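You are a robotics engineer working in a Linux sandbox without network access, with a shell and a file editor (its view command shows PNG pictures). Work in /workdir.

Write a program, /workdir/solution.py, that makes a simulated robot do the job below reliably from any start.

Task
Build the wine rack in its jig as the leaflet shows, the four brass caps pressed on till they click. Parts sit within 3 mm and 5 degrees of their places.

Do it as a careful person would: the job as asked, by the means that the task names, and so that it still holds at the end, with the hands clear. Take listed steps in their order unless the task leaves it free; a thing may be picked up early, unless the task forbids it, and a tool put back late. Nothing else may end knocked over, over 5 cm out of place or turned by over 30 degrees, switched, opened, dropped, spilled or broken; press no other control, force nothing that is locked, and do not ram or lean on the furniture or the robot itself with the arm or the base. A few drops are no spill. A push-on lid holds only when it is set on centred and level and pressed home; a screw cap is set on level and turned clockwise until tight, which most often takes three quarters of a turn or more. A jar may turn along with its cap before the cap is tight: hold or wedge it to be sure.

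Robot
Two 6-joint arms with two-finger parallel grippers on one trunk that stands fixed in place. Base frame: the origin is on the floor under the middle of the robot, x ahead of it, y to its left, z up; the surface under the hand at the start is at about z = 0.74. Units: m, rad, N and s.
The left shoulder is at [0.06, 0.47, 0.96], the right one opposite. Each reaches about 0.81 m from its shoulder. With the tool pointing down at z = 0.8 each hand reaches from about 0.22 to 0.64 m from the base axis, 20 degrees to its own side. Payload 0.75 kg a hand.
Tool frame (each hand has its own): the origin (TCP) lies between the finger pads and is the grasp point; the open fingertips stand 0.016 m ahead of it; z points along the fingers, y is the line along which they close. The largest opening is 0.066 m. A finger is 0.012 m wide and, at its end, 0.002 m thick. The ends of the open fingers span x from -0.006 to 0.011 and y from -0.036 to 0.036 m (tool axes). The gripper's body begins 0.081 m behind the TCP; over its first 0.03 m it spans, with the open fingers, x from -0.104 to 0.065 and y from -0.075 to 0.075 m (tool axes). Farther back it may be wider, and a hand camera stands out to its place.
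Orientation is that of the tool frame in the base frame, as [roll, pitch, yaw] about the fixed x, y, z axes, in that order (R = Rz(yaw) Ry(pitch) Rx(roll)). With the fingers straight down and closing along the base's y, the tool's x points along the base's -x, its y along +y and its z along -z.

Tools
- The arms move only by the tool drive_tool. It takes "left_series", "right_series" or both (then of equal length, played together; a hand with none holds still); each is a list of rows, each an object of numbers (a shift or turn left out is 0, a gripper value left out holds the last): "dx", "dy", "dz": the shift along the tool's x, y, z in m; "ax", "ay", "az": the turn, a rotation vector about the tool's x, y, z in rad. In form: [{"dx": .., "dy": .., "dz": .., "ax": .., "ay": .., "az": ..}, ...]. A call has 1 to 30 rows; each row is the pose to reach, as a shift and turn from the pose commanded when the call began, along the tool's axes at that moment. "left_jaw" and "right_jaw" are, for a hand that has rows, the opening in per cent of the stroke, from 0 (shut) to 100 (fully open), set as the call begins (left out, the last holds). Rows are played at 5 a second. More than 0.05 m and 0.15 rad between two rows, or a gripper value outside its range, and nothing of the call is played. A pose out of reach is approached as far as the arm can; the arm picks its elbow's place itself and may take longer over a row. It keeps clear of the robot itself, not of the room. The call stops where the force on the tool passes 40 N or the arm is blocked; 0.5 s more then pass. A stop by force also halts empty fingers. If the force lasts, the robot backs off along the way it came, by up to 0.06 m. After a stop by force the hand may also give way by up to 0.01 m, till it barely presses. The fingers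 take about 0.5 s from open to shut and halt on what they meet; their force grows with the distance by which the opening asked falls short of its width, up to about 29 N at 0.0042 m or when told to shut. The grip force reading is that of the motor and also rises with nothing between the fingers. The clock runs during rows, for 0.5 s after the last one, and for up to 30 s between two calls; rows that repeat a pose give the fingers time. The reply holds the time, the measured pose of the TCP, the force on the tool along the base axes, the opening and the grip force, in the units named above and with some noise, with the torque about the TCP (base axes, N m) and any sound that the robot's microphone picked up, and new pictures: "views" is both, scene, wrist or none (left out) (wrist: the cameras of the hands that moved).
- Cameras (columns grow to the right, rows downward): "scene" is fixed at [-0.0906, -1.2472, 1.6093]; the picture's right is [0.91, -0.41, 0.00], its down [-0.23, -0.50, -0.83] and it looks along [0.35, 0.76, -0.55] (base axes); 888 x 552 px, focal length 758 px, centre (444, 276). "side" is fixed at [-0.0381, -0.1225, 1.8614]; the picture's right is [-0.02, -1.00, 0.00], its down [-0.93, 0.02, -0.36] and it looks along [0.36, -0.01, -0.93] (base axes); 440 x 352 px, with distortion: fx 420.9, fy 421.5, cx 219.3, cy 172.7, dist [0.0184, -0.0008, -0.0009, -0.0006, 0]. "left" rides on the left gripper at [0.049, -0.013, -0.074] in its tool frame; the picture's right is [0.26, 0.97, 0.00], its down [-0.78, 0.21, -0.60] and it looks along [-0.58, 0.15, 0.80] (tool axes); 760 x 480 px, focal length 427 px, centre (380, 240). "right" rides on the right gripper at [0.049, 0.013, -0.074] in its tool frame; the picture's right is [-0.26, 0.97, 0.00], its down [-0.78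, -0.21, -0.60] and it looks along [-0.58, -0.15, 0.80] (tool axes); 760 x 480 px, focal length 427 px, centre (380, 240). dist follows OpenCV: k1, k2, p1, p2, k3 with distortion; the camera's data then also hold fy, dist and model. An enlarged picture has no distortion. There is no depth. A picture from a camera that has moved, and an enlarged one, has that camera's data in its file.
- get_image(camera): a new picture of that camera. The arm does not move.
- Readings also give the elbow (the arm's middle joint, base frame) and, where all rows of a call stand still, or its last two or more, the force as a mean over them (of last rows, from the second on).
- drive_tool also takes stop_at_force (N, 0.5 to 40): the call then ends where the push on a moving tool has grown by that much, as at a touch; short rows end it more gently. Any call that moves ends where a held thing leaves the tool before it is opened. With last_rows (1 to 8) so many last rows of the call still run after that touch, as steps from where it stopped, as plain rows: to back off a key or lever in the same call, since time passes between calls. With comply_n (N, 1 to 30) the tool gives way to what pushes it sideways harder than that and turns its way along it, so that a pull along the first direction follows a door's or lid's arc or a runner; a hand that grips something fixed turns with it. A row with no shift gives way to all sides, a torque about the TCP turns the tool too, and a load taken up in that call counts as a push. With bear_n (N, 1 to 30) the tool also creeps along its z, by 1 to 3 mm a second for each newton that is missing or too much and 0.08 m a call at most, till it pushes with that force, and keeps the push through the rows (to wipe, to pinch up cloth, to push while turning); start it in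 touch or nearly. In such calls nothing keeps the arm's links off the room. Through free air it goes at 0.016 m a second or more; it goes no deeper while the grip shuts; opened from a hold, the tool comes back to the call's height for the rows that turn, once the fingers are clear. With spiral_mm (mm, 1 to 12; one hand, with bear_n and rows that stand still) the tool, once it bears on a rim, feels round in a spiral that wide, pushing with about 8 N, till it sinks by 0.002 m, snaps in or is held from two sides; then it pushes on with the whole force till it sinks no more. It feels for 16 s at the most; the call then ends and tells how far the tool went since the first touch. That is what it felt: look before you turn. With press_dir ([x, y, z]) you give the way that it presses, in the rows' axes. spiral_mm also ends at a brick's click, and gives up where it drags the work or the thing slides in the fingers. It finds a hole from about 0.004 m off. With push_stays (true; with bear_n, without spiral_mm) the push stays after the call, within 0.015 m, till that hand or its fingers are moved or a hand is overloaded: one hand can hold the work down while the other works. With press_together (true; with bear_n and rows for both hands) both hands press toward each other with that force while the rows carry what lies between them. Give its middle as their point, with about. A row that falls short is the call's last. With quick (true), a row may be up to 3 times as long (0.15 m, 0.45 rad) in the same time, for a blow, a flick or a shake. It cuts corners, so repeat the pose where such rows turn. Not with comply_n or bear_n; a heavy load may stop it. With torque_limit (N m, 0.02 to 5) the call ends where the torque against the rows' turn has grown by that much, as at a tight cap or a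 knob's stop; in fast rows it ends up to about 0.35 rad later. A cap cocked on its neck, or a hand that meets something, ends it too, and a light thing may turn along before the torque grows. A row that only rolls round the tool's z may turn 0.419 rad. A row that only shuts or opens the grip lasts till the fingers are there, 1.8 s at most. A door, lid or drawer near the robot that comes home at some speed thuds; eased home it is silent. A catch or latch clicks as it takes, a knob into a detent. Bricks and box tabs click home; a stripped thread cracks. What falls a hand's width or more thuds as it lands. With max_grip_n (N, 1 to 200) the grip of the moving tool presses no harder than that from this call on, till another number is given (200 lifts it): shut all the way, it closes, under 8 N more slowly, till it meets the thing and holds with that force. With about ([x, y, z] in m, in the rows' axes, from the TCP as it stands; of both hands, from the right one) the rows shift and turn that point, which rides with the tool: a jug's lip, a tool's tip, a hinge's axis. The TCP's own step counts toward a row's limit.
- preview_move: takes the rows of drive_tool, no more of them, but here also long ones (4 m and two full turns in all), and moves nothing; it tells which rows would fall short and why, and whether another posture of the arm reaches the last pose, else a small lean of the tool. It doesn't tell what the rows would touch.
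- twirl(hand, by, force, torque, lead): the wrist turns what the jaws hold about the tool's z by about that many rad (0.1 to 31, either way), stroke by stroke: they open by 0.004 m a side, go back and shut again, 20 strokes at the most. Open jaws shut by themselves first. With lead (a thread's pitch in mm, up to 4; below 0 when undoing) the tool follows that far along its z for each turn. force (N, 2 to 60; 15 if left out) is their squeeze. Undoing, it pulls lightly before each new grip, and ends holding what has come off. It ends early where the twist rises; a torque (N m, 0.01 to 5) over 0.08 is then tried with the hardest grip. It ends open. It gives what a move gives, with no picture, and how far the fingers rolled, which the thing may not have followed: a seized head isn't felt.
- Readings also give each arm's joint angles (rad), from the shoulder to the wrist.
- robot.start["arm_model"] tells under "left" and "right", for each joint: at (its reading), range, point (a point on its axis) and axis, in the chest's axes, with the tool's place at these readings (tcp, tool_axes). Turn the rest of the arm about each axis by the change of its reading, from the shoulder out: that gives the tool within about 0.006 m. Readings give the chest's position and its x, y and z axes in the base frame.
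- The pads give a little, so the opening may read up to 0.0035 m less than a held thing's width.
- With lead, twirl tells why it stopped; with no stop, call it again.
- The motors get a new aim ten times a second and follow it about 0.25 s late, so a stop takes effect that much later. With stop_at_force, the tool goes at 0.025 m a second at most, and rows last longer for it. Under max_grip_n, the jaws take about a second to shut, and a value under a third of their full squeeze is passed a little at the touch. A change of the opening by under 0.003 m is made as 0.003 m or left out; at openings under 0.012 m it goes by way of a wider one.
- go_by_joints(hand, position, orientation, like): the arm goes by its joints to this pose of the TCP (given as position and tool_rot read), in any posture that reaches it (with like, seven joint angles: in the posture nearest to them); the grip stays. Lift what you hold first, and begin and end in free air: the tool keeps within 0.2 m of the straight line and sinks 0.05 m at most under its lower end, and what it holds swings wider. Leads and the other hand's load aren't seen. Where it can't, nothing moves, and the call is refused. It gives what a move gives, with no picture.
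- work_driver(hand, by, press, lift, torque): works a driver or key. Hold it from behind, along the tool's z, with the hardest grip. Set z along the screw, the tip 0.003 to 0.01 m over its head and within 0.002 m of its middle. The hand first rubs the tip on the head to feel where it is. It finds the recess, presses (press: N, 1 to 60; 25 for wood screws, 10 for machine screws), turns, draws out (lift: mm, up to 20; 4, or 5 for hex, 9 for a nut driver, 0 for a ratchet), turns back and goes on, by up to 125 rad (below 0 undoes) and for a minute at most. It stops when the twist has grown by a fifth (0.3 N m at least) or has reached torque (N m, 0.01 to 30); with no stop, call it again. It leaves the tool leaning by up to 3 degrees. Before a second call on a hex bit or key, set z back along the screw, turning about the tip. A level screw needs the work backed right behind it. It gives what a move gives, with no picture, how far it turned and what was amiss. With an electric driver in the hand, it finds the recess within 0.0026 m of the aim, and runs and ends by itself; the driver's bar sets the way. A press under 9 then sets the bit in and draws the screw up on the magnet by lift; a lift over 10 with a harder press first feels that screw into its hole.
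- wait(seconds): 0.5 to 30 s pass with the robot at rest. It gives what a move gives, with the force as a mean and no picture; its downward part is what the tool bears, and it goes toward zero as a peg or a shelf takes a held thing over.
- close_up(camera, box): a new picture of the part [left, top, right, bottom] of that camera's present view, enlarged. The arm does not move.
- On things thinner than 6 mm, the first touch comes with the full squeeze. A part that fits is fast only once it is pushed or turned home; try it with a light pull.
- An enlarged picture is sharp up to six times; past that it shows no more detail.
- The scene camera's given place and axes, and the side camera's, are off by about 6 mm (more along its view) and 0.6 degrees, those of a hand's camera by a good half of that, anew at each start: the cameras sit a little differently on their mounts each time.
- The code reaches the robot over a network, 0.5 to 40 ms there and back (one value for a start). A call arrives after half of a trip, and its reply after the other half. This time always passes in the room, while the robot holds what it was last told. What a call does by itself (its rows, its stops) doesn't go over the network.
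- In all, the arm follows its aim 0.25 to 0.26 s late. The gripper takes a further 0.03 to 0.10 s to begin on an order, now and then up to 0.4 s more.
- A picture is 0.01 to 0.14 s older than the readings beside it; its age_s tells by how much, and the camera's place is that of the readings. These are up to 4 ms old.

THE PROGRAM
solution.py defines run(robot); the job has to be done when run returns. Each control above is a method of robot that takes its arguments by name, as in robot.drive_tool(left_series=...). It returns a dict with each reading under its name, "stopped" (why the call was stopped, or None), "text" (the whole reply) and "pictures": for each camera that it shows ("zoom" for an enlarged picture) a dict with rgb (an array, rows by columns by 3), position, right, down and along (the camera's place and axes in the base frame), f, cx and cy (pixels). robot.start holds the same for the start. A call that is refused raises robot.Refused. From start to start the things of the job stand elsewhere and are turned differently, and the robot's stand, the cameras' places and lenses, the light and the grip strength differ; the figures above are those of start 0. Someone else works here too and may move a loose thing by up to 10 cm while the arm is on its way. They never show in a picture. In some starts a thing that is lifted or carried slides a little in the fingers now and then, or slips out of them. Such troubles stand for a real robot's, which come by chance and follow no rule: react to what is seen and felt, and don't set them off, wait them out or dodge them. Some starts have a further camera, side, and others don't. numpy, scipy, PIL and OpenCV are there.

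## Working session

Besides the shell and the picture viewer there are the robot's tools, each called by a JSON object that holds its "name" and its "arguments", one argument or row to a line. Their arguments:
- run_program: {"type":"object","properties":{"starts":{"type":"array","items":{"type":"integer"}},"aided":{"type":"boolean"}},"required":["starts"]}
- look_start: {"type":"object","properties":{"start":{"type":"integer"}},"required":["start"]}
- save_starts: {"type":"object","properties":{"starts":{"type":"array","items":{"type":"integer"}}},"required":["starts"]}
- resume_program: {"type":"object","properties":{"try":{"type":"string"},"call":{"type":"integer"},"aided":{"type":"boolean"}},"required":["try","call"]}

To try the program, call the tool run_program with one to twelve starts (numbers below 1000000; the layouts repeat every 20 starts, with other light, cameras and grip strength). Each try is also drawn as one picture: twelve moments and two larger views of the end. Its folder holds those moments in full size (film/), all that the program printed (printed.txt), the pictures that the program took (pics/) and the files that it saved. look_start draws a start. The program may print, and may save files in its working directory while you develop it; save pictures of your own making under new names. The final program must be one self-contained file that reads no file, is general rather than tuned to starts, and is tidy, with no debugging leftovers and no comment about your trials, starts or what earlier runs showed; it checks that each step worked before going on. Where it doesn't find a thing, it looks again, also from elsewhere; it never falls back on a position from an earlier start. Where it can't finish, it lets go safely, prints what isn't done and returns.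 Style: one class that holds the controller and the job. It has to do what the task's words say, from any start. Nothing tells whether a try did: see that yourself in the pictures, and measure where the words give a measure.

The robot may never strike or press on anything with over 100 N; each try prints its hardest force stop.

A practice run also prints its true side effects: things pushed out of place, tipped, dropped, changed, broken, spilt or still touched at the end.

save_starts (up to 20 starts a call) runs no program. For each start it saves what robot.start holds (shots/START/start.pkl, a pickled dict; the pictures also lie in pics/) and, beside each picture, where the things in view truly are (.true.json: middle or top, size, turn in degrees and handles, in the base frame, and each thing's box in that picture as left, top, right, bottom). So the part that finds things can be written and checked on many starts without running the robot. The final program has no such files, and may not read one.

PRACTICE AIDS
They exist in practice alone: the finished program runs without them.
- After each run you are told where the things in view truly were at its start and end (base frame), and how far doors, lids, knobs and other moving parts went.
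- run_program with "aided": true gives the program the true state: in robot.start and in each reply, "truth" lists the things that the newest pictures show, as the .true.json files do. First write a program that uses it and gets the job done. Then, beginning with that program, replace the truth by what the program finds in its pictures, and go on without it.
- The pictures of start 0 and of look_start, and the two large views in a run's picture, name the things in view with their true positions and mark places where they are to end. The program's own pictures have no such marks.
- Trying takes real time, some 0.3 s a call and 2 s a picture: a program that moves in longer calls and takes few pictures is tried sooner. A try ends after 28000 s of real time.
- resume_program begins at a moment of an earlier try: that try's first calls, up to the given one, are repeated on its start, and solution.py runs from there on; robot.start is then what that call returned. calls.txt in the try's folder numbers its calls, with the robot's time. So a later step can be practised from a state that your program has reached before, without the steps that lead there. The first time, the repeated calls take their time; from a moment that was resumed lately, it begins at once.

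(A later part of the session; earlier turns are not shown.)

```bash
cd /workdir/dev/src; cat e_control.py
```

```text
# ---------------------------------------------------------------- the controller and the job

class RackBuilder:
    def __init__(self, robot):
        self.robot = robot
        self.rng = np.random.default_rng(0)
        self.jig = body('jig', shift())
        self.holder = None
        self.fixtures, self.loose, self.built = [], [], []
        self.seats, self.handy, self.lost, self.clicked = {}, set(), [], False
        self.ground = np.zeros(MAP_GRID.shape[:2], bool)
        self.table = Frame(shift(z=TABLE_Z), shape=blocks_shape(((-1000, -1000, -200), (1000, 1000, 0))))
        self.keep_out = [Frame(shift(), shape=blocks_shape(((-200, -700, 0), (450, 700, 150))))]
        self.arms = [self.make_arm(name) for name in ('left', 'right')]
        self.read(robot.start)

    # ------------------------------------------------------------ the arms

    def make_arm(self, name):
        """An arm's record. Its hand is the frame that the camera is fixed in, its jaws are the true tool frame."""
        start = self.robot.start
        shoulder = np.add(start['chest position'], start['arm_model'][name]['point'][1])
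        hand = Frame(shift())
        jaws = Frame(shift(), spread(2.5, .35), parent=hand)
        picture = start['pictures'][name]
        camera = Frame(inverse(self.reading(start, name)) @ camera_pose(picture), parent=hand)
        return Record(name=name, shoulder=shift(*shoulder), stand=shift(*shoulder - [.44, 0, .74 - TABLE_Z]),
                      errors=np.zeros(24), cov=np.diag(ARM_ERRORS ** 2), leads=np.zeros((2, 6)),
                      q=np.zeros(6), angles=None, aim=None, width=0, tint=None, held=None,
                      hand=hand, jaws=jaws, camera=camera, lens=lens_of(picture, camera),
                      grip=Frame(shift(), parent=jaws),
                      fingers=[Frame(shift(), None, finger_shape(side), jaws) for side in (-1, 1)],
                      palm=Frame(shift(), None, blocks_shape(*PALM), jaws),
                      forearm=Frame(shift(), shape=blocks_shape(((-330, -30, -30), (30, 30, 30)))),
                      upper_arm=Frame(shift(), shape=blocks_shape(((-30, -35, 0), (60, 35, 330)))),
                      base=Frame(shift(), shape=blocks_shape(((-300, -550, -400), (115, 550, -127)),
                                                             ((-70, -70, -127), (70, 70, 30)))))

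    @staticmethod
    def reading(reply, name):
        R = Rotation.from_euler('xyz', reply[name + '_tool_rot']).as_matrix()
        return pose_of(reply[name + '_position'], R)

    def other(self, arm):
        return self.arms[arm is self.arms[0]]

    def read(self, reply):
        self.clicked |= any(word in (reply.get('heard') or '') for word in ('snap', 'click'))
        for arm in self.arms:
            arm.width, arm.angles = reply[arm.name + '_width'], list(reply[arm.name + '_joint angles'])
            self.set_joints(arm, self.reading(reply, arm.name))

    def set_joints(self, arm, read_pose):
        q = posture(inverse(arm.shoulder) @ read_pose, .6057)[0]
        kept = np.r_[np.ones(18), np.full(6, np.exp(-.05 - np.abs(q - arm.q).sum() / .4))]
        arm.errors *= kept
        arm.cov = arm.cov * np.outer(kept, kept) + np.diag((1 - kept ** 2) * ARM_ERRORS ** 2)
        arm.q = q
        self.pose_arm(arm)

    def pose_arm(self, arm):
        """Brings the arm's frames into line with its joints and with what is known of its errors."""
        frames, J = self.true_links(arm, arm.q), error_jacobian(arm.q + arm.errors[:6])
        arm.upper_arm.pose, arm.forearm.pose, arm.hand.pose = frames[1], frames[3], frames[6]
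        arm.hand.cov = J @ arm.cov @ J.T
        arm.base.pose = arm.stand @ step_pose(arm.errors[6:12])
        for finger, side in zip(arm.fingers, (-1, 1)):
            finger.pose = shift(y=side * arm.width / 2)

    @staticmethod
    def true_links(arm, q):
        frames = [arm.stand @ step_pose(arm.errors[6:12]) @ T for T in links(q + arm.errors[:6])]
        return frames[:6] + [frames[6] @ step_pose(arm.errors[12:18] + arm.errors[18:])]

    def jaws_at(self, arm, q):
        return self.true_links(arm, q)[6] @ arm.jaws.pose

    @staticmethod
    def joints_for(arm, jaws):
        """The joint readings that put the jaws at these poses, and by how much the arm falls short."""
        tool = step_pose(arm.errors[12:18] + arm.errors[18:]) @ arm.jaws.pose
        q, short = posture(inverse(arm.base.pose) @ jaws @ inverse(tool))
        return q - arm.errors[:6], short

    def learn(self, arm, expected, cov):
        """Takes a hand pose found in pictures into the estimate of the arm's errors."""
        gain = arm.cov @ error_jacobian(arm.q + arm.errors[:6]).T @ np.linalg.inv(arm.hand.cov)
        arm.errors += gain @ pose_step(inverse(expected) @ arm.hand.pose)
        arm.cov -= gain @ (arm.hand.cov - cov) @ gain.T
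        self.pose_arm(arm)

    def sync(self, arm):
        """Makes the robot's command one that holds the arm where it is."""
        arm.aim, arm.leads = arm.q + leads(arm.q).mean(0), np.zeros((2, 6))
        T = arm.shoulder @ links(arm.aim)[6]
        self.read(self.robot.go_by_joints(hand=arm.name, position=T[:3, 3].tolist(), like=arm.angles,
                                          orientation=Rotation.from_matrix(T[:3, :3]).as_euler('xyz').tolist()))

    def play(self, arm, aims, **options):
        """Commands these joint angles one after the other; gives the last reply."""
        if arm.aim is None:
            self.sync(arm)
        rows = [arm.aim]
        for aim in aims:
            step = pose_step(inverse(links(rows[-1])[6]) @ links(aim)[6])
            count = int(max(np.linalg.norm(step[:3]) / .045, np.linalg.norm(step[3:]) / .135)) + 1
            rows += list(np.linspace(rows[-1], aim, count + 1)[1:])
        for first in range(1, len(rows), 20):
            poses = inverse(links(arm.aim)[6]) @ links(rows[first:first + 20])[6]
            series = [dict(zip(('dx', 'dy', 'dz', 'ax', 'ay', 'az'), pose_step(T).tolist())) for T in poses]
            reply = self.robot.drive_tool(**{arm.name + '_series': series}, **options)
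            self.read(reply)
            arm.aim = None if reply['stopped'] else rows[first:first + 20][-1]
            if reply['stopped']:
                break
        return reply

    def drive(self, arm, path, learning=False, **options):
        """Leads the joints through the path, each commanded ahead by its friction, and lets them rest there."""
        q, side, aims = arm.q, np.full(6, -1), []
        for goal in path:
            moves = np.abs(goal - q) > 6e-4
            side, q = np.where(moves, goal > q, side), np.where(moves, goal, q)
            lead = leads(q) + arm.leads
            aims.append(q + np.where(side < 0, lead.mean(0), lead[side, np.arange(6)]))
        reply = self.play(arm, aims + [aims[-1], q + lead.mean(0)], **options)
        if learning and not reply['stopped']:
            for joint in np.flatnonzero(side >= 0):
                lead[side[joint], joint] += .5 * np.clip(q - arm.q, -.01, .01)[joint]
            arm.leads = np.clip(np.sort(lead, 0) - leads(q), -.02, .02)
        return reply

    def set_jaws(self, arm, width):
        options = {arm.name + '_jaw': float(np.clip(width / .066 * 100, 0, 100))}
        return self.play(arm, [arm.q if arm.aim is None else arm.aim] * 3, **options)

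    def line(self, arm, goal, gap=.01, start=None):
        """The path that takes the jaws straight to a pose."""
        now = world(arm.jaws) if start is None else start
        step = pose_step(inverse(now) @ goal)
        count = int(max(np.linalg.norm(step[:3]) / gap, np.linalg.norm(step[3:]) / (4 * gap))) + 1
        return self.joints_for(arm, np.array([now @ step_pose(step * k / count) for k in range(1, count + 1)]))[0]

    def miss(self, arm, goal):
        """How far the fingertips, or the held part's marks, are from where this pose of the jaws puts them."""
        points = np.array([[0, 0, .016]])
        if arm.held:
            points = carry(arm.grip.pose @ arm.held.pose, arm.held.shape.marks)
        return carry(goal, points) - carry(world(arm.jaws), points)

    def settle(self, arm, goal, within=.5 * MM, tries=5):
        """Goes straight to a pose and corrects till it is there; tells whether it is."""
        for _ in range(tries):
            if self.drive(arm, self.line(arm, goal), learning=True)['stopped']:
                return False
            if np.linalg.norm(self.miss(arm, goal) * [1, 1, .6], axis=1).max() < within:
                return True
        return np.linalg.norm(self.miss(arm, goal), axis=1).max() < 4 * within

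    # ------------------------------------------------------------ keeping clear

    def things(self):
        return self.fixtures + self.built + self.loose + [arm.held for arm in self.arms if arm.held]

    @staticmethod
    def parts_of(arm):
        return arm.fingers + [arm.palm, arm.forearm, arm.upper_arm]

    def obstacles(self):
        return [self.table] + self.fixtures + self.built + self.loose + self.keep_out + [arm.base for arm in self.arms]

    def room(self, arm, q, width, obstacles, load=None, enough=.02):
        """For each posture, the least distance of the hand, the forearm and a load from the obstacles."""
        points, radii = hand_balls(width)
        if load is not None:
            cover = np.concatenate([skin(box(*limits), .016) for limits in load.shape.boxes])
            points = np.r_[points, carry(arm.grip.pose @ load.pose, cover)]
            radii = np.r_[radii, np.zeros(len(cover))]
        frames = self.true_links(arm, q)
        forearm = carry(frames[3], np.outer(np.linspace(-FOREARM, 0, 9), [1, 0, 0]))
        return clearance(np.concatenate([carry(frames[6] @ arm.jaws.pose, points), forearm], 1),
                         np.r_[radii, np.full(9, .042)], obstacles, enough)

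    def route(self, arm, goal, width):
        """A clear path of the joints to a posture, or None: up, across and down, with side steps if need be."""
        obstacles, rival = self.obstacles(), self.parts_of(self.other(arm))
        ends = self.jaws_at(arm, np.array([arm.q, goal]))
        ways = [(np.zeros((2, 3)), extra) for extra in (0, .03, .06, .1, .15, .2, .26)]
        ways += [(-ends[:, :3, 2] * self.rng.uniform(0, .1, (2, 1)) + self.rng.normal(size=(2, 3)) * [k, k, k / 3],
                  self.rng.uniform(0, .2)) for k in np.linspace(0, .06, 60)]
        best, most = None, 0
        for attempt, (sidesteps, extra) in enumerate(ways):
            aside = [shift(*step) @ T for step, T in zip(sidesteps, ends)]
            raised = [shift(z=max(T[2, 3] for T in aside) + extra - T[2, 3]) @ T for T in aside]
            stops = self.joints_for(arm, np.array([aside[0], *raised, aside[1]]))[0]
            stops = [arm.q, *np.clip(stops, JOINT_LO, JOINT_HI), goal]
            path = []
            for a, b in zip(stops, stops[1:]):
                step = pose_step(inverse(links(a)[6]) @ links(b)[6])
                count = max(np.linalg.norm(step[:3]) / .015, np.abs(b - a).max() / .055)
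                path += list(np.linspace(a, b, int(count) + 2)[1:]) if count > .2 else []
            path = np.array(path + [goal])
            room = np.minimum(self.room(arm, path, width, obstacles, arm.held),
                              self.room(arm, path, width, rival, arm.held, .04) - .02)
            away = np.linalg.norm(self.jaws_at(arm, path)[:, None, :3, 3] - ends[:, :3, 3], axis=2).min(1)
            if (room > np.minimum(.2 * away - .004, .012)).all():
                return path
            if room[away > .01].min(initial=1) > most:
                best, most = path, room[away > .01].min(initial=1)
            if attempt > 20 and most > .004:
                break
        return best if most > .003 else None

    def follow(self, arm, path, **options):
        """Drives along a route, going on after a stop if the hand is as it was; tells whether it came to the end."""
        for _ in range(3):
            if not self.drive(arm, np.r_[path[:1], path[2:-2:2], path[-2:]], **options)['stopped']:
                self.sync(arm)
                return np.abs(arm.q - path[-1]).max() < .06
            if arm.held and not self.grips(arm, arm.held):
                break
            path = path[np.abs(path - arm.q).sum(1).argmin():]
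        return False

    def travel(self, arm, goal, width=None):
        """Takes the arm to a posture, the other arm making way if need be; tells whether it got there."""
        path = self.route(arm, goal, width or arm.width)
        if path is None and not self.other(arm).held and self.make_way(self.other(arm)):
            path = self.route(arm, goal, width or arm.width)
        options = {arm.name + '_jaw': float(min(width / .066 * 100, 100))} if width else {}
        return path is not None and self.follow(arm, path, **options)

    def make_way(self, arm):
        """Folds the arm away on its own side; tells whether it moved there."""
        rest = np.array([.15 if arm.name == 'right' else -.15, -.45, 2.1, 0, 1.3, np.clip(arm.q[5], -1.5, 1.5)])
        path = self.route(arm, rest, arm.width) if np.abs(arm.q - rest).max() > .1 else None
        return path is not None and self.follow(arm, path)

    # ------------------------------------------------------------ looking

    def picture(self, arm, focus=None, zoom=1):
        """A view from a hand's camera, enlarged about a pixel if one is given."""
        if zoom == 1:
            picture = self.robot.get_image(camera=arm.name)['pictures'][arm.name]
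        else:
            half = arm.lens.size / zoom / 2
            middle = np.clip(focus, half, arm.lens.size - half)
            corners = np.r_[middle - half, middle + half].round().astype(int).tolist()
            picture = self.robot.close_up(camera=arm.name, box=corners)['pictures']['zoom']
        rgb = picture['rgb'].astype(np.float32)
        if arm.tint is None:
            arm.tint = table_tone(rgb)
        chance = materials(cv2.resize(rgb, None, fx=.5, fy=.5, interpolation=cv2.INTER_AREA), arm.tint)
        return Record(rgb=rgb, chance=chance, tint=arm.tint, arm=arm, **vars(lens_of(picture, arm.camera)),
                      blinds=arm.fingers + self.parts_of(self.other(arm)))

    @staticmethod
    def freeze(view):
        """The view as it is now, no longer following the arms."""
        return Record(**{**vars(view), 'camera': Frame(world(view.camera)),
                         'blinds': [Frame(world(part), shape=part.shape) for part in view.blinds]})

    def viewpoints(self, arm, eyes, target, raised=12 * DEG):
        """Clear postures in which the camera looks at the target from one of the eyes, the handiest first."""
        along = unit(target - np.asarray(eyes))
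        right = unit(np.cross(along, [0, 1, .01]))
        sights = np.array([pose_of(eye, np.c_[r, np.cross(a, r), a]) for eye, r, a in zip(eyes, right, along)])
        cameras = sights[:, None] @ turn(2, np.arange(18) * 20 * DEG) @ turn(0, -raised)
        q, short = self.joints_for(arm, cameras @ inverse(arm.camera.pose) @ arm.jaws.pose)
        cost = strain(q) + .05 * np.abs(q - arm.q).sum(-1) + np.where(short > 0, np.inf, 0)
        use = np.argsort(cost, 1)[:, :3]
        q, cost = np.take_along_axis(q, use[..., None], 1).reshape(-1, 6), np.take_along_axis(cost, use, 1).ravel()
        q = q[np.argsort(cost)[:np.isfinite(cost).sum()]]
        return q[self.room(arm, q, .066, self.obstacles(), enough=.03) > .025] if len(q) else q

    def look_from(self, arm, eye, target):
        """A view of the target from about the eye, or None if the arm can't get there."""
        toward = unit((arm.base.pose[:3, 3] - eye) * [1, 1, 0])
        for back in np.arange(0, .2, .04):
            for q in self.viewpoints(arm, [eye + back * toward], target)[:2]:
                if self.travel(arm, q, .066):
                    return self.picture(arm)
        return None

    def observe(self, views, part=None, thorough=False):
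        """Fits the hands and the known things to the views and learns from it; tells whether they and the part show."""
        things, hands = self.things(), [view.arm.hand for view in views]
        moves = {thing: thing.parent or thing for thing in things if thing not in self.fixtures}
        free = hands + list(moves.values())
        before = [frame.pose for frame in free]
        prior = [self.seats.get(frame, frame).pose for frame in free]
        still = [thing for thing in things if thing is not part and thing.parent is None]
        mover, best = moves.get(part, Frame(shift())), None
        cov = mover.cov
        for attempt in range(4):
            for view, hand in zip(views, hands):
                for _ in range(2 if attempt > 1 or np.trace(hand.cov[:3, :3]) > (3 * MM) ** 2 else 0):
                    search(view, still, things, [hand], self.rng)
            if part and attempt:
                mover.cov = cov + attempt ** 2 * (SLIDE if part.parent else lying(part.pose, 4, 2))
                search(views[attempt % len(views) - 1], [part], things, [mover], self.rng, 600)
            result = fit(views, things, things, free, prior, (14, 8, 5, 3))
            result.poses, result.total = [frame.pose for frame in free], result.found.sum()
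            steps = [pose_step(inverse(pose) @ hand.pose) for pose, hand in zip(before, hands)]
            likely = all(step @ np.linalg.solve(hand.cov + spread(2, .4), step) < 60 for step, hand in zip(steps, hands))
            if likely and result.support > .4 and result.total > (1.02 * best.total if best else 0 if part else 30):
                best = result if not part or self.shows(views, part, result) else best
            mover.cov = cov
            for frame, pose in zip(free, before):
                frame.pose = pose
            if best and attempt >= thorough:
                break
        if best is None:
            return False
        for frame, pose in zip(free, best.poses):
            frame.pose = pose
        for view, pose in zip(views, before):
            self.learn(view.arm, pose, best.cov[view.arm.hand])
        for (thing, mover), found in zip(moves.items(), best.found.sum(0)[len(self.fixtures):]):
            if thing not in self.built and found > 10:
                mover.cov = best.cov[mover] + (CREEP if thing.parent else lying(thing.pose, 1, .4))
        return True

    def shows(self, views, part, result):
        k = self.things().index(part)
        due, found = result.due[:, k].sum(), result.found[:, k].sum()
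        colour = max(filled(views, part, self.things()), .7 if part.parent else .55)
        return found > 8 and (found / due * colour ** .5 > SURE or result.crisp[:, k].sum() > .68 * due)

    def locate_jaws(self, view):
        """Finds the fingers in their own camera's view."""
        arm = view.arm
        expected = arm.jaws.pose
        if np.trace(arm.jaws.cov[:3, :3]) > (2 * MM) ** 2:
            search(view, arm.fingers, [], [arm.jaws], self.rng)
        result = fit([view], arm.fingers, [], [arm.jaws], [expected], (10, 6, 4))
        if result.support > .3:
            arm.jaws.cov = result.cov[arm.jaws] + spread(.2, .03)
        else:
            arm.jaws.pose = expected
```

```bash
cd /workdir/dev/src; cat f_survey.py g_plan.py
```

```text
    # ------------------------------------------------------------ finding things

    def find_jig(self):
        """Finds the jig, makes it the world's origin and locates both hands by it."""
        for x, y in ((-.1, .17), (-.02, .13), (-.14, .26)):
            views = [self.look_from(arm, np.array([x, side * y, .42]), np.array([x + .1, side * .06, 0]))
                     for arm, side in zip(self.arms, (1, -1))]
            views = [view for view in views if view]
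            for view in views:
                self.locate_jaws(view)
            for view in views:
                chance = table_map([view], [], 0)
                for _, pose in oblongs(chance[..., PLY], chance[..., TABLE], *BOARD[:2], YAWS[:30] - 45 * DEG, 1):
                    self.fixtures = [self.jig]
                    self.move_origin(pose)
                    if self.observe([view]):
                        return [self.observe([other]) for other in views if other is not view]
                    self.move_origin(inverse(pose))
                    self.fixtures = []
        raise RuntimeError('the jig is not to be seen')

    def move_origin(self, pose):
        self.keep_out[0].pose = inverse(pose) @ self.keep_out[0].pose
        for arm in self.arms:
            arm.stand = inverse(pose) @ arm.stand
            self.pose_arm(arm)

    def tour(self, stations):
        """Views of the table from stations on the left (eye x, y, z and target x, y), mirrored on the right."""
        views = []
        for arm, side in zip(self.arms, (1, -1)):
            self.make_way(self.other(arm))
            for x, y, z, tx, ty in stations:
                view = self.look_from(arm, np.array([x, side * y, z]), np.array([tx, side * ty, 0]))
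                if view:
                    self.locate_jaws(view)
                    self.observe([view])
                    views.append(self.freeze(view))
        return views

    def match(self, views, things, scenery):
        """Fits a guessed thing, and those that ride on it, to the views; tells how well they show there."""
        thing, scenery = things[0], scenery + things
        shown = [len(samples(view, things, scenery, 14).point) for view in views]
        best = [views[k] for k in np.argsort(shown)[::-1][:3] if shown[k] > .2 * max(shown)]
        if not best:
            return 0
        guess = thing.pose
        search(best[0], things, scenery, [thing], self.rng, 400)
        result = fit(best, things, scenery, [thing], [guess], (8, 5, 3, 3))
        thing.cov = result.cov[thing] + lying(thing.pose, 1.5, .5)
        notches = notches_agree(views, thing, scenery) if thing.kind in BARS else 0
        return result.support * np.mean([filled(best, each, scenery) for each in things]) ** .5 * (1 + notches / 2)

    def find_posts(self, views):
        """Finds the holder with the posts in it."""
        chance, tries = table_map(views, self.things(), TABLE_Z + HOLDER[2] * MM), []
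        wood = chance[..., PLY] + chance[..., BEECH] + chance[..., OAK] / 2
        for _, spot in oblongs(wood, chance[..., TABLE], *HOLDER[1::-1], YAWS, 4):
            pose = shift(z=TABLE_Z + HOLDER[2] * MM) @ spot @ turn(2, 90 * DEG)
            holder = body('holder', pose, lying(pose, 10, 3))
            things = [holder] + [body('post', shift(y=y * MM), parent=holder) for y in HOLDER_HOLES]
            tries.append((self.match(views, things, self.things()), things))
        score, things = max(tries, key=lambda row: row[0], default=(0, None))
        if score > SURE:
            self.holder = things[0]
            self.fixtures.append(self.holder)
            self.loose += [body('post', world(post), spread((1, 1, .3), (.4, .4, .01))) for post in things[1:]]

    def find_walls(self, views):
        """Keeps the arms off the leaflet and the other cards, which lean back from the far side of the table."""
        chance = table_map(views, self.things(), TABLE_Z)
        self.ground = cv2.morphologyEx(np.uint8(chance[..., TABLE] > .5), cv2.MORPH_CLOSE, np.ones((17, 17))) > 0
        card = (cv2.blur(chance[..., CARD], (3, 2)) > .6) & (MAP_GRID[..., 0] > BOARD[0] / 2 * MM)
        strips = card.reshape(len(card), -1, 5).any(2)
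        feet = np.where(strips.any(0), MAP_GRID[strips.argmax(0), 0, 0] - 8 * MM, MAP_GRID[-1, 0, 0])
        feet = np.floor(np.minimum(feet, np.median(feet)) / .005) * .005
        firsts = np.flatnonzero(np.diff(feet, prepend=0))
        self.keep_out = [Frame(shift(feet[a], MAP_GRID[0, 5 * a, 1], TABLE_Z) @ turn(1, CARD_LEAN),
                               shape=blocks_shape(((0, 0, 0), (200, 20 * (b - a), 400))))
                         for a, b in zip(firsts, [*firsts[1:], len(feet)])]

    def lacking(self, kind):
        return sum(each.kind == kind for each in SEATS) - sum(thing.kind == kind for thing in self.things())

    def forget_gone(self, views):
        """Forgets the loose parts whose places the views show bare."""
        for part in list(self.loose):
            chances = colours_at(views, part, self.things())
            if len(chances) > 12 and chances.mean() < .2:
                self.loose.remove(part)
                self.handy.discard(part.kind)

    def find_parts(self, views):
        """Looks in the views for the bars and caps that aren't known."""
        for kinds in (('rail', 'cross'), ('middle', 'key'), ('cap',)):
            count, shape = sum(map(self.lacking, kinds)), SHAPES[kinds[0]]
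            if count <= 0:
                continue
            size = (shape.hi - shape.lo) / MM
            chance, tries = table_map(views, self.things() + self.keep_out, TABLE_Z + .7 * size[2] * MM), []
            yaws = YAWS if size[0] > size[1] else [0]
            for _, spot in oblongs(chance[..., shape.material], chance[..., TABLE], *size[:2], yaws, count + 3):
                pose = shift(z=TABLE_Z - shape.lo[2]) @ spot
                guesses = [body(kind, pose, lying(pose, 10, 2)) for kind in kinds]
                tries.append(max([(self.match(views, [guess], self.things()), guess) for guess in guesses],
                                 key=lambda row: row[0]))
            for score, part in sorted(tries, key=lambda row: -row[0]):
                if score > SURE and self.lacking(part.kind) > 0 and self.apart(part):
                    self.loose.append(part)

    def apart(self, part):
        """Whether a part's body is free of all known things."""
        points = carry(world(part), part.shape.filling)[None]
        return clearance(points, np.zeros(points.shape[1]), [t for t in self.things() if t is not part])[0] > -2 * MM

    # ------------------------------------------------------------ planning

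    def stance_costs(self, arm, handling, jaws, obstacles, worst=1):
        """What it costs to take or leave a part with the jaws at these poses; infinite from worst mm amiss."""
        stages = [lifted(handling.kind, jaws)]
        if obstacles:
            stages += [jaws @ shift(z=-share * handling.back) for share in (0, .5, 1)]
        q, short = self.joints_for(arm, np.array(stages))
        short = short.max(0) / MM
        costs = np.where(short > worst - 1, np.inf, strain(q).max(0) + short)
        for stage in q if obstacles else ():
            use = np.isfinite(costs)
            room = self.room(arm, stage[use], handling.opening, obstacles, enough=5 * MM) / MM
            costs[use] += np.where(room < -worst, np.inf, (1 - room / 5) ** 2)
        return costs

    def site_costs(self, handling, poses, obstacles=()):
        """The costs of having a part at a pose, or at each of several: by arm, pose, symmetric turn and grip."""
        jaws = (poses[..., None, :, :] @ handling.turns)[..., None, :, :] @ handling.grips
        return np.array([self.stance_costs(arm, handling, jaws, obstacles) for arm in self.arms]) + handling.costs / 2

    def best_move(self, part, handling, taking, leaving, target):
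        """The cheapest arm and grip for a move, from the costs at its two ends."""
        costs = taking + leaving.min(1, keepdims=True)
        a, turned, k = np.unravel_index(costs.argmin(), costs.shape)
        return Record(cost=costs.min(), arm=self.arms[a], part=part, target=target,
                      grip=handling.turns[turned] @ handling.grips[k])

    def scene_at(self, index, without=None):
        """The obstacles that there will be when a seat's turn comes."""
        wanted = {each.kind for each in SEATS[index:]}
        present = [thing for thing in self.obstacles()
                   if thing is not without and (thing not in self.loose or thing.kind in wanted)]
        return present + [body(each.kind, each.pose) for each in SEATS[len(self.built):index]]

    def assign(self, kind):
        """The direct moves that fill the open seats of a kind most cheaply, in the seats' order."""
        handling, parts = HANDLING[kind], [part for part in self.loose if part.kind == kind]
        moves = []
        for index in [k for k in range(len(self.built), len(SEATS)) if SEATS[k].kind == kind][:len(parts)]:
            if not moves or SEATS[index - 1].kind != kind:
                takings = [self.site_costs(handling, world(part), self.scene_at(index, part)) for part in parts]
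            leaving = self.site_costs(handling, SEATS[index].pose, self.scene_at(index))
            moves.append([self.best_move(part, handling, taking, leaving, SEATS[index])
                          for part, taking in zip(parts, takings)])
        costs = np.array([[min(move.cost, 2 * DETOUR) for move in row] for row in moves]).reshape(len(moves), len(parts))
        costs[:1] += [[10 * np.isinf(move.cost) * (kind == 'post') for move in row] for row in moves[:1]]
        return [moves[i][k] for i, k in zip(*linear_sum_assignment(costs))]

    def skewed_grip(self, part, obstacles):
        """A way to hold, a little askew, a part that no square grip reaches."""
        handling, bar = HANDLING[part.kind], part.kind in BARS
        lo = np.array([-np.pi, -.09 * bar, 2 * MM, -45 * DEG, -15 * DEG])
        hi = np.array([np.pi, .09 * bar, 6 * MM, 45 * DEG, 15 * DEG])
        choices = []
        for arm in self.arms:
            trials = self.rng.uniform(lo, hi, (1500, 5))
            for scale in (.06, .04, .02, .01, 0):
                yaws = np.round(trials[:, 0] / np.pi) * np.pi if bar else trials[:, 0]
                grips = turn(2, yaws) @ np.array([grip_pose(part.kind, *row[1:]) for row in trials])
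                costs = self.stance_costs(arm, handling, world(part) @ grips, obstacles, 15 if scale else 2)
                costs += (trials[:, 4] / hi[4]) ** 2 + (trials[:, 2] / hi[2]) ** 2 + (trials[:, 1] / .1) ** 2
                best = np.argsort(costs)[:30]
                trials = np.clip(np.tile(trials[best], (8, 1)) + scale * (hi - lo) * self.rng.normal(size=(240, 5)), lo, hi)
            choices.append((grips[best[0]], costs[best[0]]))
        grips, costs = map(np.array, zip(*choices))
        taking = np.full((2, len(handling.turns), 2), np.inf)
        taking[[0, 1], 0, [0, 1]] = costs
        return Record(**{**vars(handling), 'grips': grips, 'costs': np.zeros(2)}), taking

    def free_spots(self, part, obstacles):
        """Poses on the table at which the part would lie clear of everything."""
        shape = part.shape
        places = MAP_GRID[::6, ::6][self.ground[::6, ::6]]
        poses = np.array([shift(x, y, TABLE_Z - shape.lo[2]) @ turn(2, 90 * DEG) for x, y in places])
        points = carry(poses, skin(box(shape.lo - [.008, .008, 0], shape.hi + [.008, .008, 0]), .015))
        cells = np.clip((points[..., :2] - MAP_GRID[0, 0]) // MAP_CELL, 0, np.array(self.ground.shape) - 1).astype(int)
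        others = [thing for thing in obstacles if thing not in (part, self.table)]
        clear = clearance(points, np.zeros(points.shape[1]), others) > 5 * MM
        return poses[clear & self.ground[cells[..., 0], cells[..., 1]].all(1)]

    def detour(self, part, target):
        """The move to a spot on the table from which the part can go on to its seat when that one's turn comes."""
        index = [each is target for each in SEATS].index(True)
        now, later = self.scene_at(len(self.built), part), self.scene_at(index, part)
        square = handling = HANDLING[part.kind]
        taking = self.site_costs(handling, world(part), now)
        if taking.min() > 2 * DETOUR:
            handling, taking = min((handling, taking), self.skewed_grip(part, now), key=lambda way: way[1].min())
        best, spots = Record(cost=np.inf), self.free_spots(part, now + later)
        if taking.min() == np.inf or not len(spots):
            return best
        leaving = self.site_costs(square, target.pose, later).min(1, keepdims=True)
        estimate = sum((self.site_costs(way, spots) + end[:, None]).min((0, 2, 3))
                       for way, end in ((handling, taking.min(1, keepdims=True)), (square, leaving)))
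        estimate += DETOUR + np.linalg.norm(spots[:, :2, 3] - world(part)[:2, 3], axis=1) / 2
        for _ in range(25):
            k = estimate.argmin()
            if estimate[k] + .2 >= best.cost:
                break
            move = self.best_move(part, handling, taking, self.site_costs(handling, spots[k], now),
                                  Record(kind=part.kind, pose=spots[k], depth=0))
            move.cost += DETOUR + (self.site_costs(square, spots[k], later) + leaving).min()
            best = move if move.cost < best.cost else best
            estimate += np.linalg.norm(spots[:, :2, 3] - spots[k, :2, 3], axis=1) < .05
            estimate[k] = np.inf
        return best

    def astray(self, part):
        """Whether a loose part lies elsewhere than on the table or, if it is a post, in the holder."""
        if part.kind == 'post':
            return np.linalg.norm(self.sockets()[:, :3, 3] - part.pose[:3, 3], axis=1).min() > 5 * MM
        return part.pose[2, 3] + part.shape.lo[2] > TABLE_Z + 4 * MM

    def sockets(self):
        return np.array([self.holder.pose @ shift(y=y * MM) for y in HOLDER_HOLES])

    def rescue(self, part):
        """The move that takes a stray part to its seat or out of the way, or None."""
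        target = next(each for each in SEATS[len(self.built):] if each.kind == part.kind)
        handling, obstacles = HANDLING[part.kind], self.scene_at(len(self.built), part)
        moves = [Record(cost=np.inf) if part.kind == 'post' else self.detour(part, target)]
        if target is SEATS[len(self.built)]:
            moves.append(self.best_move(part, handling, self.site_costs(handling, part.pose, obstacles),
                                        self.site_costs(handling, target.pose, obstacles), target))
        move = min(moves, key=lambda each: each.cost)
        return move if move.cost < np.inf else None

    def plan(self):
        """The next move: one that brings out a part which the growing rack would shut in, or one for the next seat."""
        kind = SEATS[len(self.built)].kind
        for part in filter(self.astray, self.loose):
            return self.rescue(part)
        for later in ('cap', *BARS) if kind == 'post' else ('cap',):
            if later not in self.handy and later != kind:
                awkward = [move for move in self.assign(later) if move.cost > 2 * DETOUR]
                for move in awkward:
                    detour = self.detour(move.part, move.target)
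                    if detour.cost < move.cost:
                        return detour
                if not awkward:
                    self.handy.add(later)
        for move in self.assign(kind)[:1]:
            if move.cost > 2 * DETOUR and kind != 'post':
                move = min(move, self.detour(move.part, move.target), key=lambda each: each.cost)
            if move.cost < np.inf:
                return move
        return None
```

```bash
cd /workdir/dev/src; cat h_work.py z_end.py; cat ../w_dev.py
```

```text
    # ------------------------------------------------------------ taking a part

    def take(self, move):
        """Picks a part up; tells whether the hand holds it."""
        arm, part, handling = move.arm, move.part, HANDLING[move.part.kind]
        marks = carry(part.pose, part.shape.marks)
        hover = self.joints_for(arm, part.pose @ move.grip @ shift(z=-handling.back))[0]
        if not self.travel(arm, hover, handling.opening):
            return False
        view = self.picture(arm)
        self.locate_jaws(view)
        if not (self.observe([view], part) and self.apart(part)):
            return self.lose(part)
        if np.linalg.norm(carry(part.pose, part.shape.marks) - marks, axis=1).max() > 5 * MM:
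            self.handy.discard(part.kind)
            return False
        grasp = part.pose @ move.grip
        if self.settle(arm, grasp @ shift(z=-handling.back / 2), 2 * MM, 2) and self.settle(arm, grasp, 1.2 * MM, 4):
            self.set_jaws(arm, 0)
            if self.grips(arm, part):
                return self.lift(arm, part, move.grip)
            self.set_jaws(arm, handling.opening)
        self.withdraw(arm, handling)
        return False

    @staticmethod
    def grips(arm, part):
        return -4.5 * MM < arm.width - HANDLING[part.kind].width < 3 * MM

    def lift(self, arm, part, grip):
        """Raises the gripped part, which squares itself between the pads; tells whether it shows in the hand."""
        pose = inverse(world(arm.jaws)) @ part.pose
        closing = pose[:3, :3] @ unit(grip[:3, 1] * [part.kind not in BARS, 1, 0])
        part.pose = PAD @ step_pose(np.r_[0, 0, 0, np.cross(closing, [0, 1, 0])]) @ inverse(PAD) @ pose
        part.pose[1, 3] = 0
        self.loose.remove(part)
        part.parent, arm.held, arm.grip.pose, arm.grip.cov = arm.grip, part, shift(), TAKEN
        self.drive(arm, self.line(arm, lifted(part.kind, world(arm.jaws))))
        return self.grips(arm, part) and self.observe([self.picture(arm)], part)

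    def withdraw(self, arm, handling):
        self.drive(arm, self.line(arm, world(arm.jaws) @ shift(z=-handling.back)))

    # ------------------------------------------------------------ putting it in its place

    def place_for(self, target):
        """A seat's pose, shifted and turned to suit the parts below it as they were seen."""
        marks = carry(target.pose, SHAPES[target.kind].marks)
        below = np.concatenate([carry(part.pose, part.shape.marks) for part in self.built[::-1]] + [np.ones((1, 3))])
        distance = np.linalg.norm(marks[:, None] + [0, 0, target.depth] - below, axis=2)
        meets = distance.min(1) < 25 * MM
        if not meets.any():
            return target.pose
        levers = marks[meets] - marks[meets].mean(0)
        offsets = (below[distance.argmin(1)] - marks)[meets] * [1, 1, 0]
        yaw = np.cross(levers, offsets)[:, 2].sum() / ((levers ** 2).sum() + 1e-6)
        return shift(*offsets.mean(0)) @ target.pose @ turn(2, yaw)

    def post_watcher(self, arm, marks, postures):
        """Takes an arm to where it sees the marks, clear of the other arm in these postures; tells whether it is."""
        worker, focus, crowd = self.other(arm), marks.mean(0), []
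        for q in postures:
            frames, jaws = self.true_links(worker, q), self.jaws_at(worker, q)
            poses = [jaws @ part.pose for part in worker.fingers + [worker.palm]] + [frames[3], frames[1]]
            crowd.append([Frame(pose, shape=part.shape) for pose, part in zip(poses, self.parts_of(worker))])
        toward = np.arctan2(*(arm.base.pose[:3, 3] - focus)[1::-1])
        eyes = [focus + carry(turn(2, toward + side * DEG) @ turn(1, -rise * DEG), [distance, 0, 0])
                for side in range(-60, 61, 20) for rise in (30, 42, 55) for distance in (.24, .29, .34)]
        q = np.r_[[arm.q], self.viewpoints(arm, eyes, focus, 17 * DEG)]
        q = q[self.room(arm, q, arm.width, sum(crowd, []), enough=.05) > .035]
        cameras = self.true_links(arm, q)[6] @ arm.camera.pose
        local = carry(inverse(cameras), marks)
        pixels = local[..., :2] / local[..., 2:] * arm.lens.f + arm.lens.centre
        bare = cast(Record(**vars(arm.lens), blinds=arm.fingers), pixels.reshape(-1, 2) + [0, 30], [])[2] < 0
        framed = ((pixels > 40) & (pixels < arm.lens.size - 40)).all(2) & bare.reshape(pixels.shape[:2])
        sights = cameras[:, None, :3, 3] - marks
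        rays = marks[:, None] + unit(sights)[:, :, None] * np.arange(.03, .2, .01)[:, None]
        shut = [part for part in self.built if part.kind == 'post'] + crowd[0]
        free = clearance(rays.reshape(-1, *rays.shape[2:]), np.zeros(rays.shape[2]), shut).reshape(framed.shape)
        cost = (2 * (1 - framed * np.clip(free / .01, 0, 1)).mean(1) + 5 * np.linalg.norm(sights, axis=2).mean(1)
                + np.abs(unit(sights)[..., 2] - .6).mean(1) + strain(q) / 2 + .03 * np.abs(q - arm.q).sum(1)
                - .3 * (q == arm.q).all(1))
        return any((goal == arm.q).all() or self.travel(arm, goal) for goal in q[np.argsort(cost)[:4]])

    def inspect(self, arm, part, watcher, thorough=False):
        """Looks at a part from the working hand and, enlarged, from the watching one; tells whether it shows."""
        views = [self.picture(arm)]
        if watcher:
            marks = carry(world(part), box(part.shape.lo, part.shape.hi))
            pixels = project(watcher.lens, marks)[0]
            zoom = np.clip((watcher.lens.size / (np.ptp(pixels, axis=0) + 100)).min(), 1, 2.2)
            views.append(self.picture(watcher, (pixels.min(0) + pixels.max(0)) / 2, zoom))
        return self.observe(views, part, thorough)

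    def put(self, arm, target):
        """Carries the held part to its place and sets it in; tells whether it is there."""
        part, handling, self.clicked = arm.held, HANDLING[target.kind], False
        stances = target.pose @ handling.turns @ inverse(arm.grip.pose @ part.pose)
        turned = handling.turns[self.stance_costs(arm, handling, stances, self.obstacles(), 8).argmin()]

        def goal(height):
            return shift(z=height) @ self.place_for(target) @ turned @ inverse(arm.grip.pose @ part.pose)

        postures = self.joints_for(arm, np.array([goal(target.depth), goal(target.depth + 25 * MM), goal(0),
                                                  goal(0) @ shift(z=-handling.back)]))[0]
        if not self.travel(arm, postures[1]):
            return False
        marks = carry(shift(z=target.depth) @ target.pose, part.shape.marks)
        watcher = self.other(arm) if target.depth and self.post_watcher(self.other(arm), marks, postures) else None
        if not self.inspect(arm, part, watcher):
            return False
        self.settle(arm, goal(target.depth + 6 * MM), 1.5 * MM, 2)
        for _ in range(8):
            if not (self.grips(arm, part) and self.inspect(arm, part, watcher)):
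                return False
            if self.enter(arm, goal, target, watcher) and self.lower(arm, goal, target, watcher):
                return self.release(arm, target, watcher)
            rise = self.miss(arm, goal(target.depth + 5 * MM))[:, 2].max()
            self.drive(arm, self.line(arm, shift(z=max(rise, 0)) @ world(arm.jaws)))
        return False

    def enter(self, arm, goal, target, watcher):
        """Dips the held part lightly into its seat, anew from above where it meets a rim; tells whether it is in."""
        entry, aside = max(target.depth - 5 * MM, -1 * MM), np.zeros(2)
        for attempt in range(5):
            over, down = [shift(*aside) @ goal(height) for height in (target.depth + 3 * MM, entry)]
            self.drive(arm, np.r_[self.line(arm, over), self.line(arm, down, 3 * MM, over)])
            miss = self.miss(arm, goal(entry))
            if -miss[:, 2].mean() < 2.7 * MM:
                return self.reached(arm, goal, entry, watcher)
            aside += np.clip(.7 * miss.mean(0)[:2], -2 * MM, 2 * MM)
        return False

    def reached(self, arm, goal, height, watcher):
        """Whether the pictures show both ends of the held part down at a height over its seat."""
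        return self.inspect(arm, arm.held, watcher, True) and -self.miss(arm, goal(height))[:, 2].min() < 2.7 * MM

    def lower(self, arm, goal, target, watcher):
        """Lets the held part down from the mouth of its seat; tells whether it is home."""
        for _ in range(3):
            if -self.miss(arm, goal(0))[:, 2].min() < 1.5 * MM:
                return True
            self.drive(arm, self.line(arm, goal(-1 * MM), 5 * MM))
            if self.reached(arm, goal, 0, watcher):
                return True
        return False

    def release(self, arm, target, watcher):
        """Lets go of the held part, draws back and presses a cap home; tells whether the part is in its place."""
        part, handling = arm.held, HANDLING[target.kind]
        part.pose, part.cov, part.parent, arm.held = world(part), spread(1.5, 1), None, None
        self.loose.append(part)
        self.set_jaws(arm, handling.opening)
        self.withdraw(arm, handling)
        seen = self.inspect(arm, part, watcher, True)
        if target is not SEATS[len(self.built)]:
            return self.rest(part) if seen else self.lose(part)
        if part.kind == 'cap':
            if not (self.clicked or self.press(arm, part)):
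                return self.lose(part)
            part.pose = self.place_for(target) @ shift(z=-PROUD * MM)
            return self.adopt(part, part.pose)
        return self.seated(part) if seen else self.lose(part)

    def rest(self, part):
        """Makes a loose part that lies on the table lie on it exactly; tells whether it does."""
        if part.kind == 'post' or self.astray(part):
            return not self.astray(part)
        yaw = np.arctan2(part.pose[1, 0], part.pose[0, 0])
        part.pose = shift(*part.pose[:2, 3], TABLE_Z - part.shape.lo[2]) @ turn(2, yaw)
        part.cov = lying(part.pose, 1.5, .5)
        return True

    def seated(self, part):
        """Whether a loose wooden part lies in the next seat, which makes it one of the rack."""
        target = SEATS[len(self.built)]
        poses = target.pose @ HANDLING[target.kind].turns
        pose = poses[np.abs(poses - part.pose).sum((1, 2)).argmin()]
        off = np.abs(carry(part.pose, part.shape.marks) - carry(pose, part.shape.marks)).max()
        return part.kind == target.kind != 'cap' and off < 3 * MM and self.adopt(part, pose)

    def adopt(self, part, pose):
        self.loose.remove(part)
        self.built.append(part)
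        self.seats[part], part.cov = Frame(pose), SEATED
        return True

    def press(self, arm, cap):
        """Presses a cap home with the shut fingertips; tells whether it clicked."""
        start = world(arm.jaws)
        tip = FINGERTIP[carry(start, FINGERTIP)[:, 2].argmin()]
        self.set_jaws(arm, 0)
        for _ in range(3):
            goal = shift(*carry(cap.pose, [0, 0, CAP_HEIGHT * MM]) - carry(start, tip)) @ start
            over = shift(z=6 * MM) @ goal
            if self.settle(arm, over, 1.2 * MM, 4):
                self.drive(arm, self.line(arm, shift(z=-1 * MM) @ goal, 3 * MM))
                self.push(arm, goal, tip)
            self.drive(arm, np.r_[self.line(arm, over), self.line(arm, start, start=over)])
            if self.clicked or not self.observe([self.picture(arm)], cap):
                break
        return self.clicked

    def push(self, arm, goal, tip):
        """Bears straight down with a fingertip, harder and harder, till there is a click or the tip strays."""
        slack = np.zeros(6)
        for force in range(3, 28, 3):
            miss = carry(goal, tip) - carry(world(arm.jaws), tip)
            if self.clicked or np.hypot(*miss[:2]) > 6 * MM or miss[2] > 10 * MM:
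                break
            q = self.joints_for(arm, shift(z=-miss[2]) @ goal)[0]
            frames, lead = links(q), leads(q) + arm.leads
            give = -force * rises(frames, carry(frames[6], tip)) / STIFFNESS
            slack += .7 * (q - arm.q)
            aim = q + slack + give + lead.mean(0) + np.tanh(give / .004) * (lead[1] - lead[0]) / 2
            if self.play(arm, [aim] * 3)['stopped']:
                break

    def lose(self, part):
        """Gives a part up for lost, keeping in mind where it was last."""
        self.lost.append(body(part.kind, world(part), spread(4, 2)))
        self.handy.discard(part.kind)
        self.loose = [each for each in self.loose if each is not part]
        for arm in self.arms:
            arm.held = None if arm.held is part else arm.held
        return False

    # ------------------------------------------------------------ the job

    def survey(self, views):
        if self.holder is None:
            self.find_posts(views)
            self.find_walls(views)
        self.forget_gone(views)
        self.find_parts(views)

    def look_about(self, place):
        """Views of the surroundings of a place from the nearer arm."""
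        arm = min(self.arms, key=lambda each: np.linalg.norm(each.base.pose[:3, 3] - place))
        self.make_way(self.other(arm))
        views = []
        for offset in ((-.1, -.07), (-.1, .07), (-.02, 0)):
            view = self.look_from(arm, np.r_[place[:2] + offset, .36], np.r_[place[:2], 0])
            if view:
                self.observe([view])
                views.append(self.freeze(view))
        return views

    def seek(self):
        """Looks for the parts that aren't known: first about where they were last, then all over the table."""
        views = []
        while self.lost:
            part = self.lost.pop()
            views += self.look_about(part.pose[:3, 3])
            if self.lacking(part.kind) > 0 and self.match(views, [part], self.things()) > SURE and self.apart(part):
                self.loose.append(part)
                self.rest(part)
        if views:
            self.survey(views)
        if any(self.lacking(kind) > 0 for kind in HANDLING):
            self.survey(views + self.tour(STATIONS))

    def set_aside(self, arm):
        """Puts the held part down where it can be taken again."""
        part, handling, obstacles = arm.held, HANDLING[arm.held.kind], self.obstacles()
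        if part.kind == 'post':
            spots = np.array([T for T in self.sockets() if self.apart(body('post', shift(z=LOWER_TENON * MM) @ T))])
        else:
            spots = self.free_spots(part, obstacles)
        stances = spots[:, None] @ handling.turns @ inverse(arm.grip.pose @ part.pose)
        costs = np.linalg.norm(spots[:, :3, 3] - world(part)[:3, 3], axis=1)
        best = np.argsort(costs + self.stance_costs(arm, handling, stances, ()).min(1))[:60]
        costs = costs[best] + self.stance_costs(arm, handling, stances[best], obstacles, 4).min(1)
        for spot in spots[best[np.argsort(costs)[:3]]]:
            if arm.held and self.grips(arm, part):
                self.put(arm, Record(kind=part.kind, pose=spot, depth=LOWER_TENON * MM * (part.kind == 'post')))

    def step(self):
        """Makes the next move; tells whether it worked."""
        move = self.plan()
        if move is None:
            return False
        arm, part = move.arm, move.part
        if self.take(move) and self.put(arm, move.target):
            return True
        if arm.held and self.grips(arm, part):
            self.set_aside(arm)
        if arm.held and not self.grips(arm, part):
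            self.lose(part)
        return False

    def build(self):
        setbacks = 0
        while len(self.built) < len(SEATS):
            if self.lost or any(self.lacking(kind) > 0 for kind in HANDLING):
                self.seek()
            setbacks = 0 if any(map(self.seated, self.loose)) or self.step() else setbacks + 1
            if setbacks > 4 or any(arm.held for arm in self.arms):
                raise RuntimeError('a step failed')

    def run(self):
        self.find_jig()
        self.build()
        for arm in self.arms:
            self.make_way(arm)

def run(robot):
    RackBuilder(robot).run()

import pickle, time, sys, types, os, traceback, io
_m=types.ModuleType('rackdev'); _m.Frame=Frame; Frame.__module__='rackdev'; sys.modules['rackdev']=_m
class _P(pickle.Pickler):
    def persistent_id(self,o):
        if isinstance(o,Record):
            for k,v in SHAPES.items():
                if o is v: return ('shape',k)
            for k,v in enumerate(SEATS):
                if o is v: return ('seat',k)
class _U(pickle.Unpickler):
    def persistent_load(self,p): return SHAPES[p[1]] if p[0]=='shape' else SEATS[p[1]]
class Counter:
    def __init__(s,robot,log): s.r=robot; s.n=0; s.log=log; s.start=robot.start; s.Refused=robot.Refused; s.t=0; s.all=[]; s.drives=[]
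    def __getattr__(s,name):
        def call(**k):
            s.n+=1; w=time.time(); r=getattr(s.r,name)(**k); s.t=r.get('time',s.t); s.last=r
            s.all.append((s.n,name,time.time()-w,k,{a:b for a,b in r.items() if a!='pictures'},{c:camera_pose(p) for c,p in r.get('pictures',{}).items()}))
            if r.get('stopped'): s.log('   STOP',r['stopped'][:90])
            if r.get('heard'): s.log('   HEARD',r['heard'])
            return r
        return call
def mm(v): return str((np.asarray(v)/MM).round(1).tolist()).replace(' ','')
def overlay(view,things):
    im=np.ascontiguousarray(view.rgb[...,::-1].astype(np.uint8))
    s=samples(view,things,things,5)
    for p,k in zip(s.pixel,s.thing): cv2.circle(im,(int(round(p[0]*16)),int(round(p[1]*16))),8,(255,0,255) if things[k].parent else (255,255,0),-1,cv2.LINE_AA,4)
    return im
class Dev(RackBuilder):
    def log(self,*a): print('%d %.0f'%(self.robot.n,self.robot.t),*a,file=self.f,flush=True)
    def state(self): return {k:v for k,v in vars(self).items() if k not in('robot','f','dip','pushing')}|dict(calls=self.robot.n)
    def save(self,name,extra=None):
        with open(name,'wb') as f: _P(f).dump((self.state(),extra))
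    def shows(self,views,part,result):
        k=self.things().index(part); self.note+=' [sup %.2f part %d,%d/%d fill %.2f]'%(result.support,result.found[:,k].sum(),result.crisp[:,k].sum(),result.due[:,k].sum(),filled(views,part,self.things()))
        return super().shows(views,part,result)
    def observe(self,views,part=None,thorough=False):
        e=[v.arm.hand.pose for v in views]; t=time.process_time(); self.note=''
        if KEEP and part: self.save('obs%d.pkl'%self.robot.n,([Record(**{**vars(v),'chance':None,'rgb':cv2.imencode('.jpg',v.rgb.astype(np.uint8),[1,97])[1]}) for v in views],part,thorough))
        if part: mover=part.parent or part; p=mover.pose
        ok=super().observe(views,part,thorough)
        out=[]
        for v,x in zip(views,e):
            d=pose_step(inverse(x)@v.arm.hand.pose); out.append('%s %.1fmm %.2fd'%(v.arm.name[0],np.linalg.norm(d[:3])/MM,np.linalg.norm(d[3:])/DEG))
        if part: d=pose_step(inverse(p)@mover.pose); out.append('part %s %s'%(mm(d[:3]),(d[3:]/DEG).round(1).tolist()))
        self.log('  obs',ok,*out,self.note,'%.1fs'%(time.process_time()-t))
        ims=[cv2.resize(overlay(v,self.things()),(760,480)) for v in views]
        cv2.imwrite('o%04d.jpg'%self.robot.n,np.hstack(ims),[1,85])
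        return ok
    def settle(self,arm,goal,*a):
        n=self.robot.n; ok=super().settle(arm,goal,*a); m=self.miss(arm,goal); self.log('  settle',ok,self.robot.n-n,mm(m[[0,-1]])); return ok
    def enter(self,arm,goal,target,watcher):
        self.dip=lambda:self.log('  dip',mm(self.miss(arm,goal(target.depth))[[0,-1]]))
        self.dip()
        ok=super().enter(arm,goal,target,watcher); del self.dip; self.log(' enter',ok,mm(self.miss(arm,goal(target.depth))[[0,-1]])); return ok
    def drive(self,arm,path,learning=False,**k):
        q0,f0=arm.q.copy(),arm.leads.copy()
        r=super().drive(arm,path,learning,**k)
        self.robot.drives.append((self.robot.n,arm.name,q0,np.array(path),f0,arm.q.copy(),learning,bool(arm.held),None if arm.aim is None else arm.aim.copy()))
        if hasattr(self,'dip'): self.dip()
        return r
    def lower(self,arm,goal,target,watcher):
        ok=super().lower(arm,goal,target,watcher); self.log(' lower',ok,mm(self.miss(arm,goal(0))[[0,-1]])); return ok
    def release(self,arm,target,watcher):
        p=arm.held; ok=super().release(arm,target,watcher); self.log(' release',ok,mm(p.pose[:3,3]-target.pose[:3,3])); return ok
    def post_watcher(self,arm,marks,postures):
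        t=time.process_time(); ok=super().post_watcher(arm,marks,postures); self.log(' watcher',ok,mm(world(arm.camera)[:3,3]-marks.mean(0)),'%.1fs'%(time.process_time()-t)); return ok
    def travel(self,arm,goal,width=None):
        ok=super().travel(arm,goal,width)
        if not ok: self.log('  travel failed',arm.name,(arm.q-goal).round(2))
        return ok
    def plan(self):
        self.save('state%d.pkl'%self.robot.n); pickle.dump(self.robot.all,open('all.pkl','wb')); pickle.dump(self.robot.drives,open('drives.pkl','wb'))
        if len(self.built)>=UNTIL: raise SystemError('until')
        t=time.process_time(); m=super().plan()
        if m is None: self.log('PLAN none'); return m
        g=m.grip@PAD
        self.log('PLAN',len(self.built),m.part.kind,m.arm.name,'cost %.1f tilt %.0f roll %.0f'%(m.cost,np.degrees(np.arctan2(g[2,0],-g[2,2])),np.degrees(g[2,1])),'at',mm(g[:3,3]),'from',mm(m.part.pose[:3,3]),'to',mm(m.target.pose[:3,3]),'%.1fs'%(time.process_time()-t)); return m
    def take(self,move):
        ok=super().take(move); self.log(' take',ok,'width',mm(move.arm.width)); return ok
    def push(self,arm,goal,tip):
        self.pushing=lambda r:self.log('  push',mm(carry(goal,tip)-carry(world(arm.jaws),tip)),(pose_step(inverse(goal)@world(arm.jaws))[3:]/DEG).round(1).tolist(),r[arm.name+'_contact_force'],((arm.aim-arm.q-(leads(arm.q)+arm.leads).mean(0))*1e3).round().astype(int).tolist() if arm.aim is not None else '')
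        f=links(arm.q); self.log('  levers',rises(f,carry(f[6],tip)).round(2).tolist())
        super().push(arm,goal,tip); del self.pushing
    def play(self,*a,**k):
        r=super().play(*a,**k)
        if hasattr(self,'pushing'): self.pushing(r)
        return r
    def press(self,arm,cap):
        ok=super().press(arm,cap); self.log(' press',ok); return ok
    def lose(self,part):
        self.log(' LOSE',part.kind,mm(world(part)[:3,3])); return super().lose(part)
    def survey(self,views):
        if self.built or self.loose: self.save('views%d.pkl'%self.robot.n,[Record(**{**vars(v),'chance':None,'rgb':cv2.imencode('.jpg',v.rgb.astype(np.uint8),[1,97])[1]}) for v in views])
        super().survey(views); self.log('survey',[k for k in HANDLING if self.lacking(k)])
    def survey0(self,*a):
        super().survey(*a); self.log('survey',{k:self.lacking(k) for k in HANDLING})
    def __init__(self,robot):
        self.f=open('dbg.txt','w'); r=Counter(robot,self.log)
        if RESUME:
            vars(self).update(_U(open(RESUME,'rb')).load()[0]); self.robot=r; r.n=self.calls
        else:
            self.robot=r; super().__init__(r)
    def go(self):
        try: self.build() if RESUME else self.run()
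        except Exception: self.log(traceback.format_exc()[-1200:])
        pickle.dump(self.robot.all,open('all.pkl','wb')); pickle.dump(self.robot.drives,open('drives.pkl','wb')); self.log('END built',len(self.built),'cpu %.0f'%time.process_time()); print('built',len(self.built))
RESUME=None
KEEP=True
UNTIL=99
def run(robot): Dev(robot).go()
```

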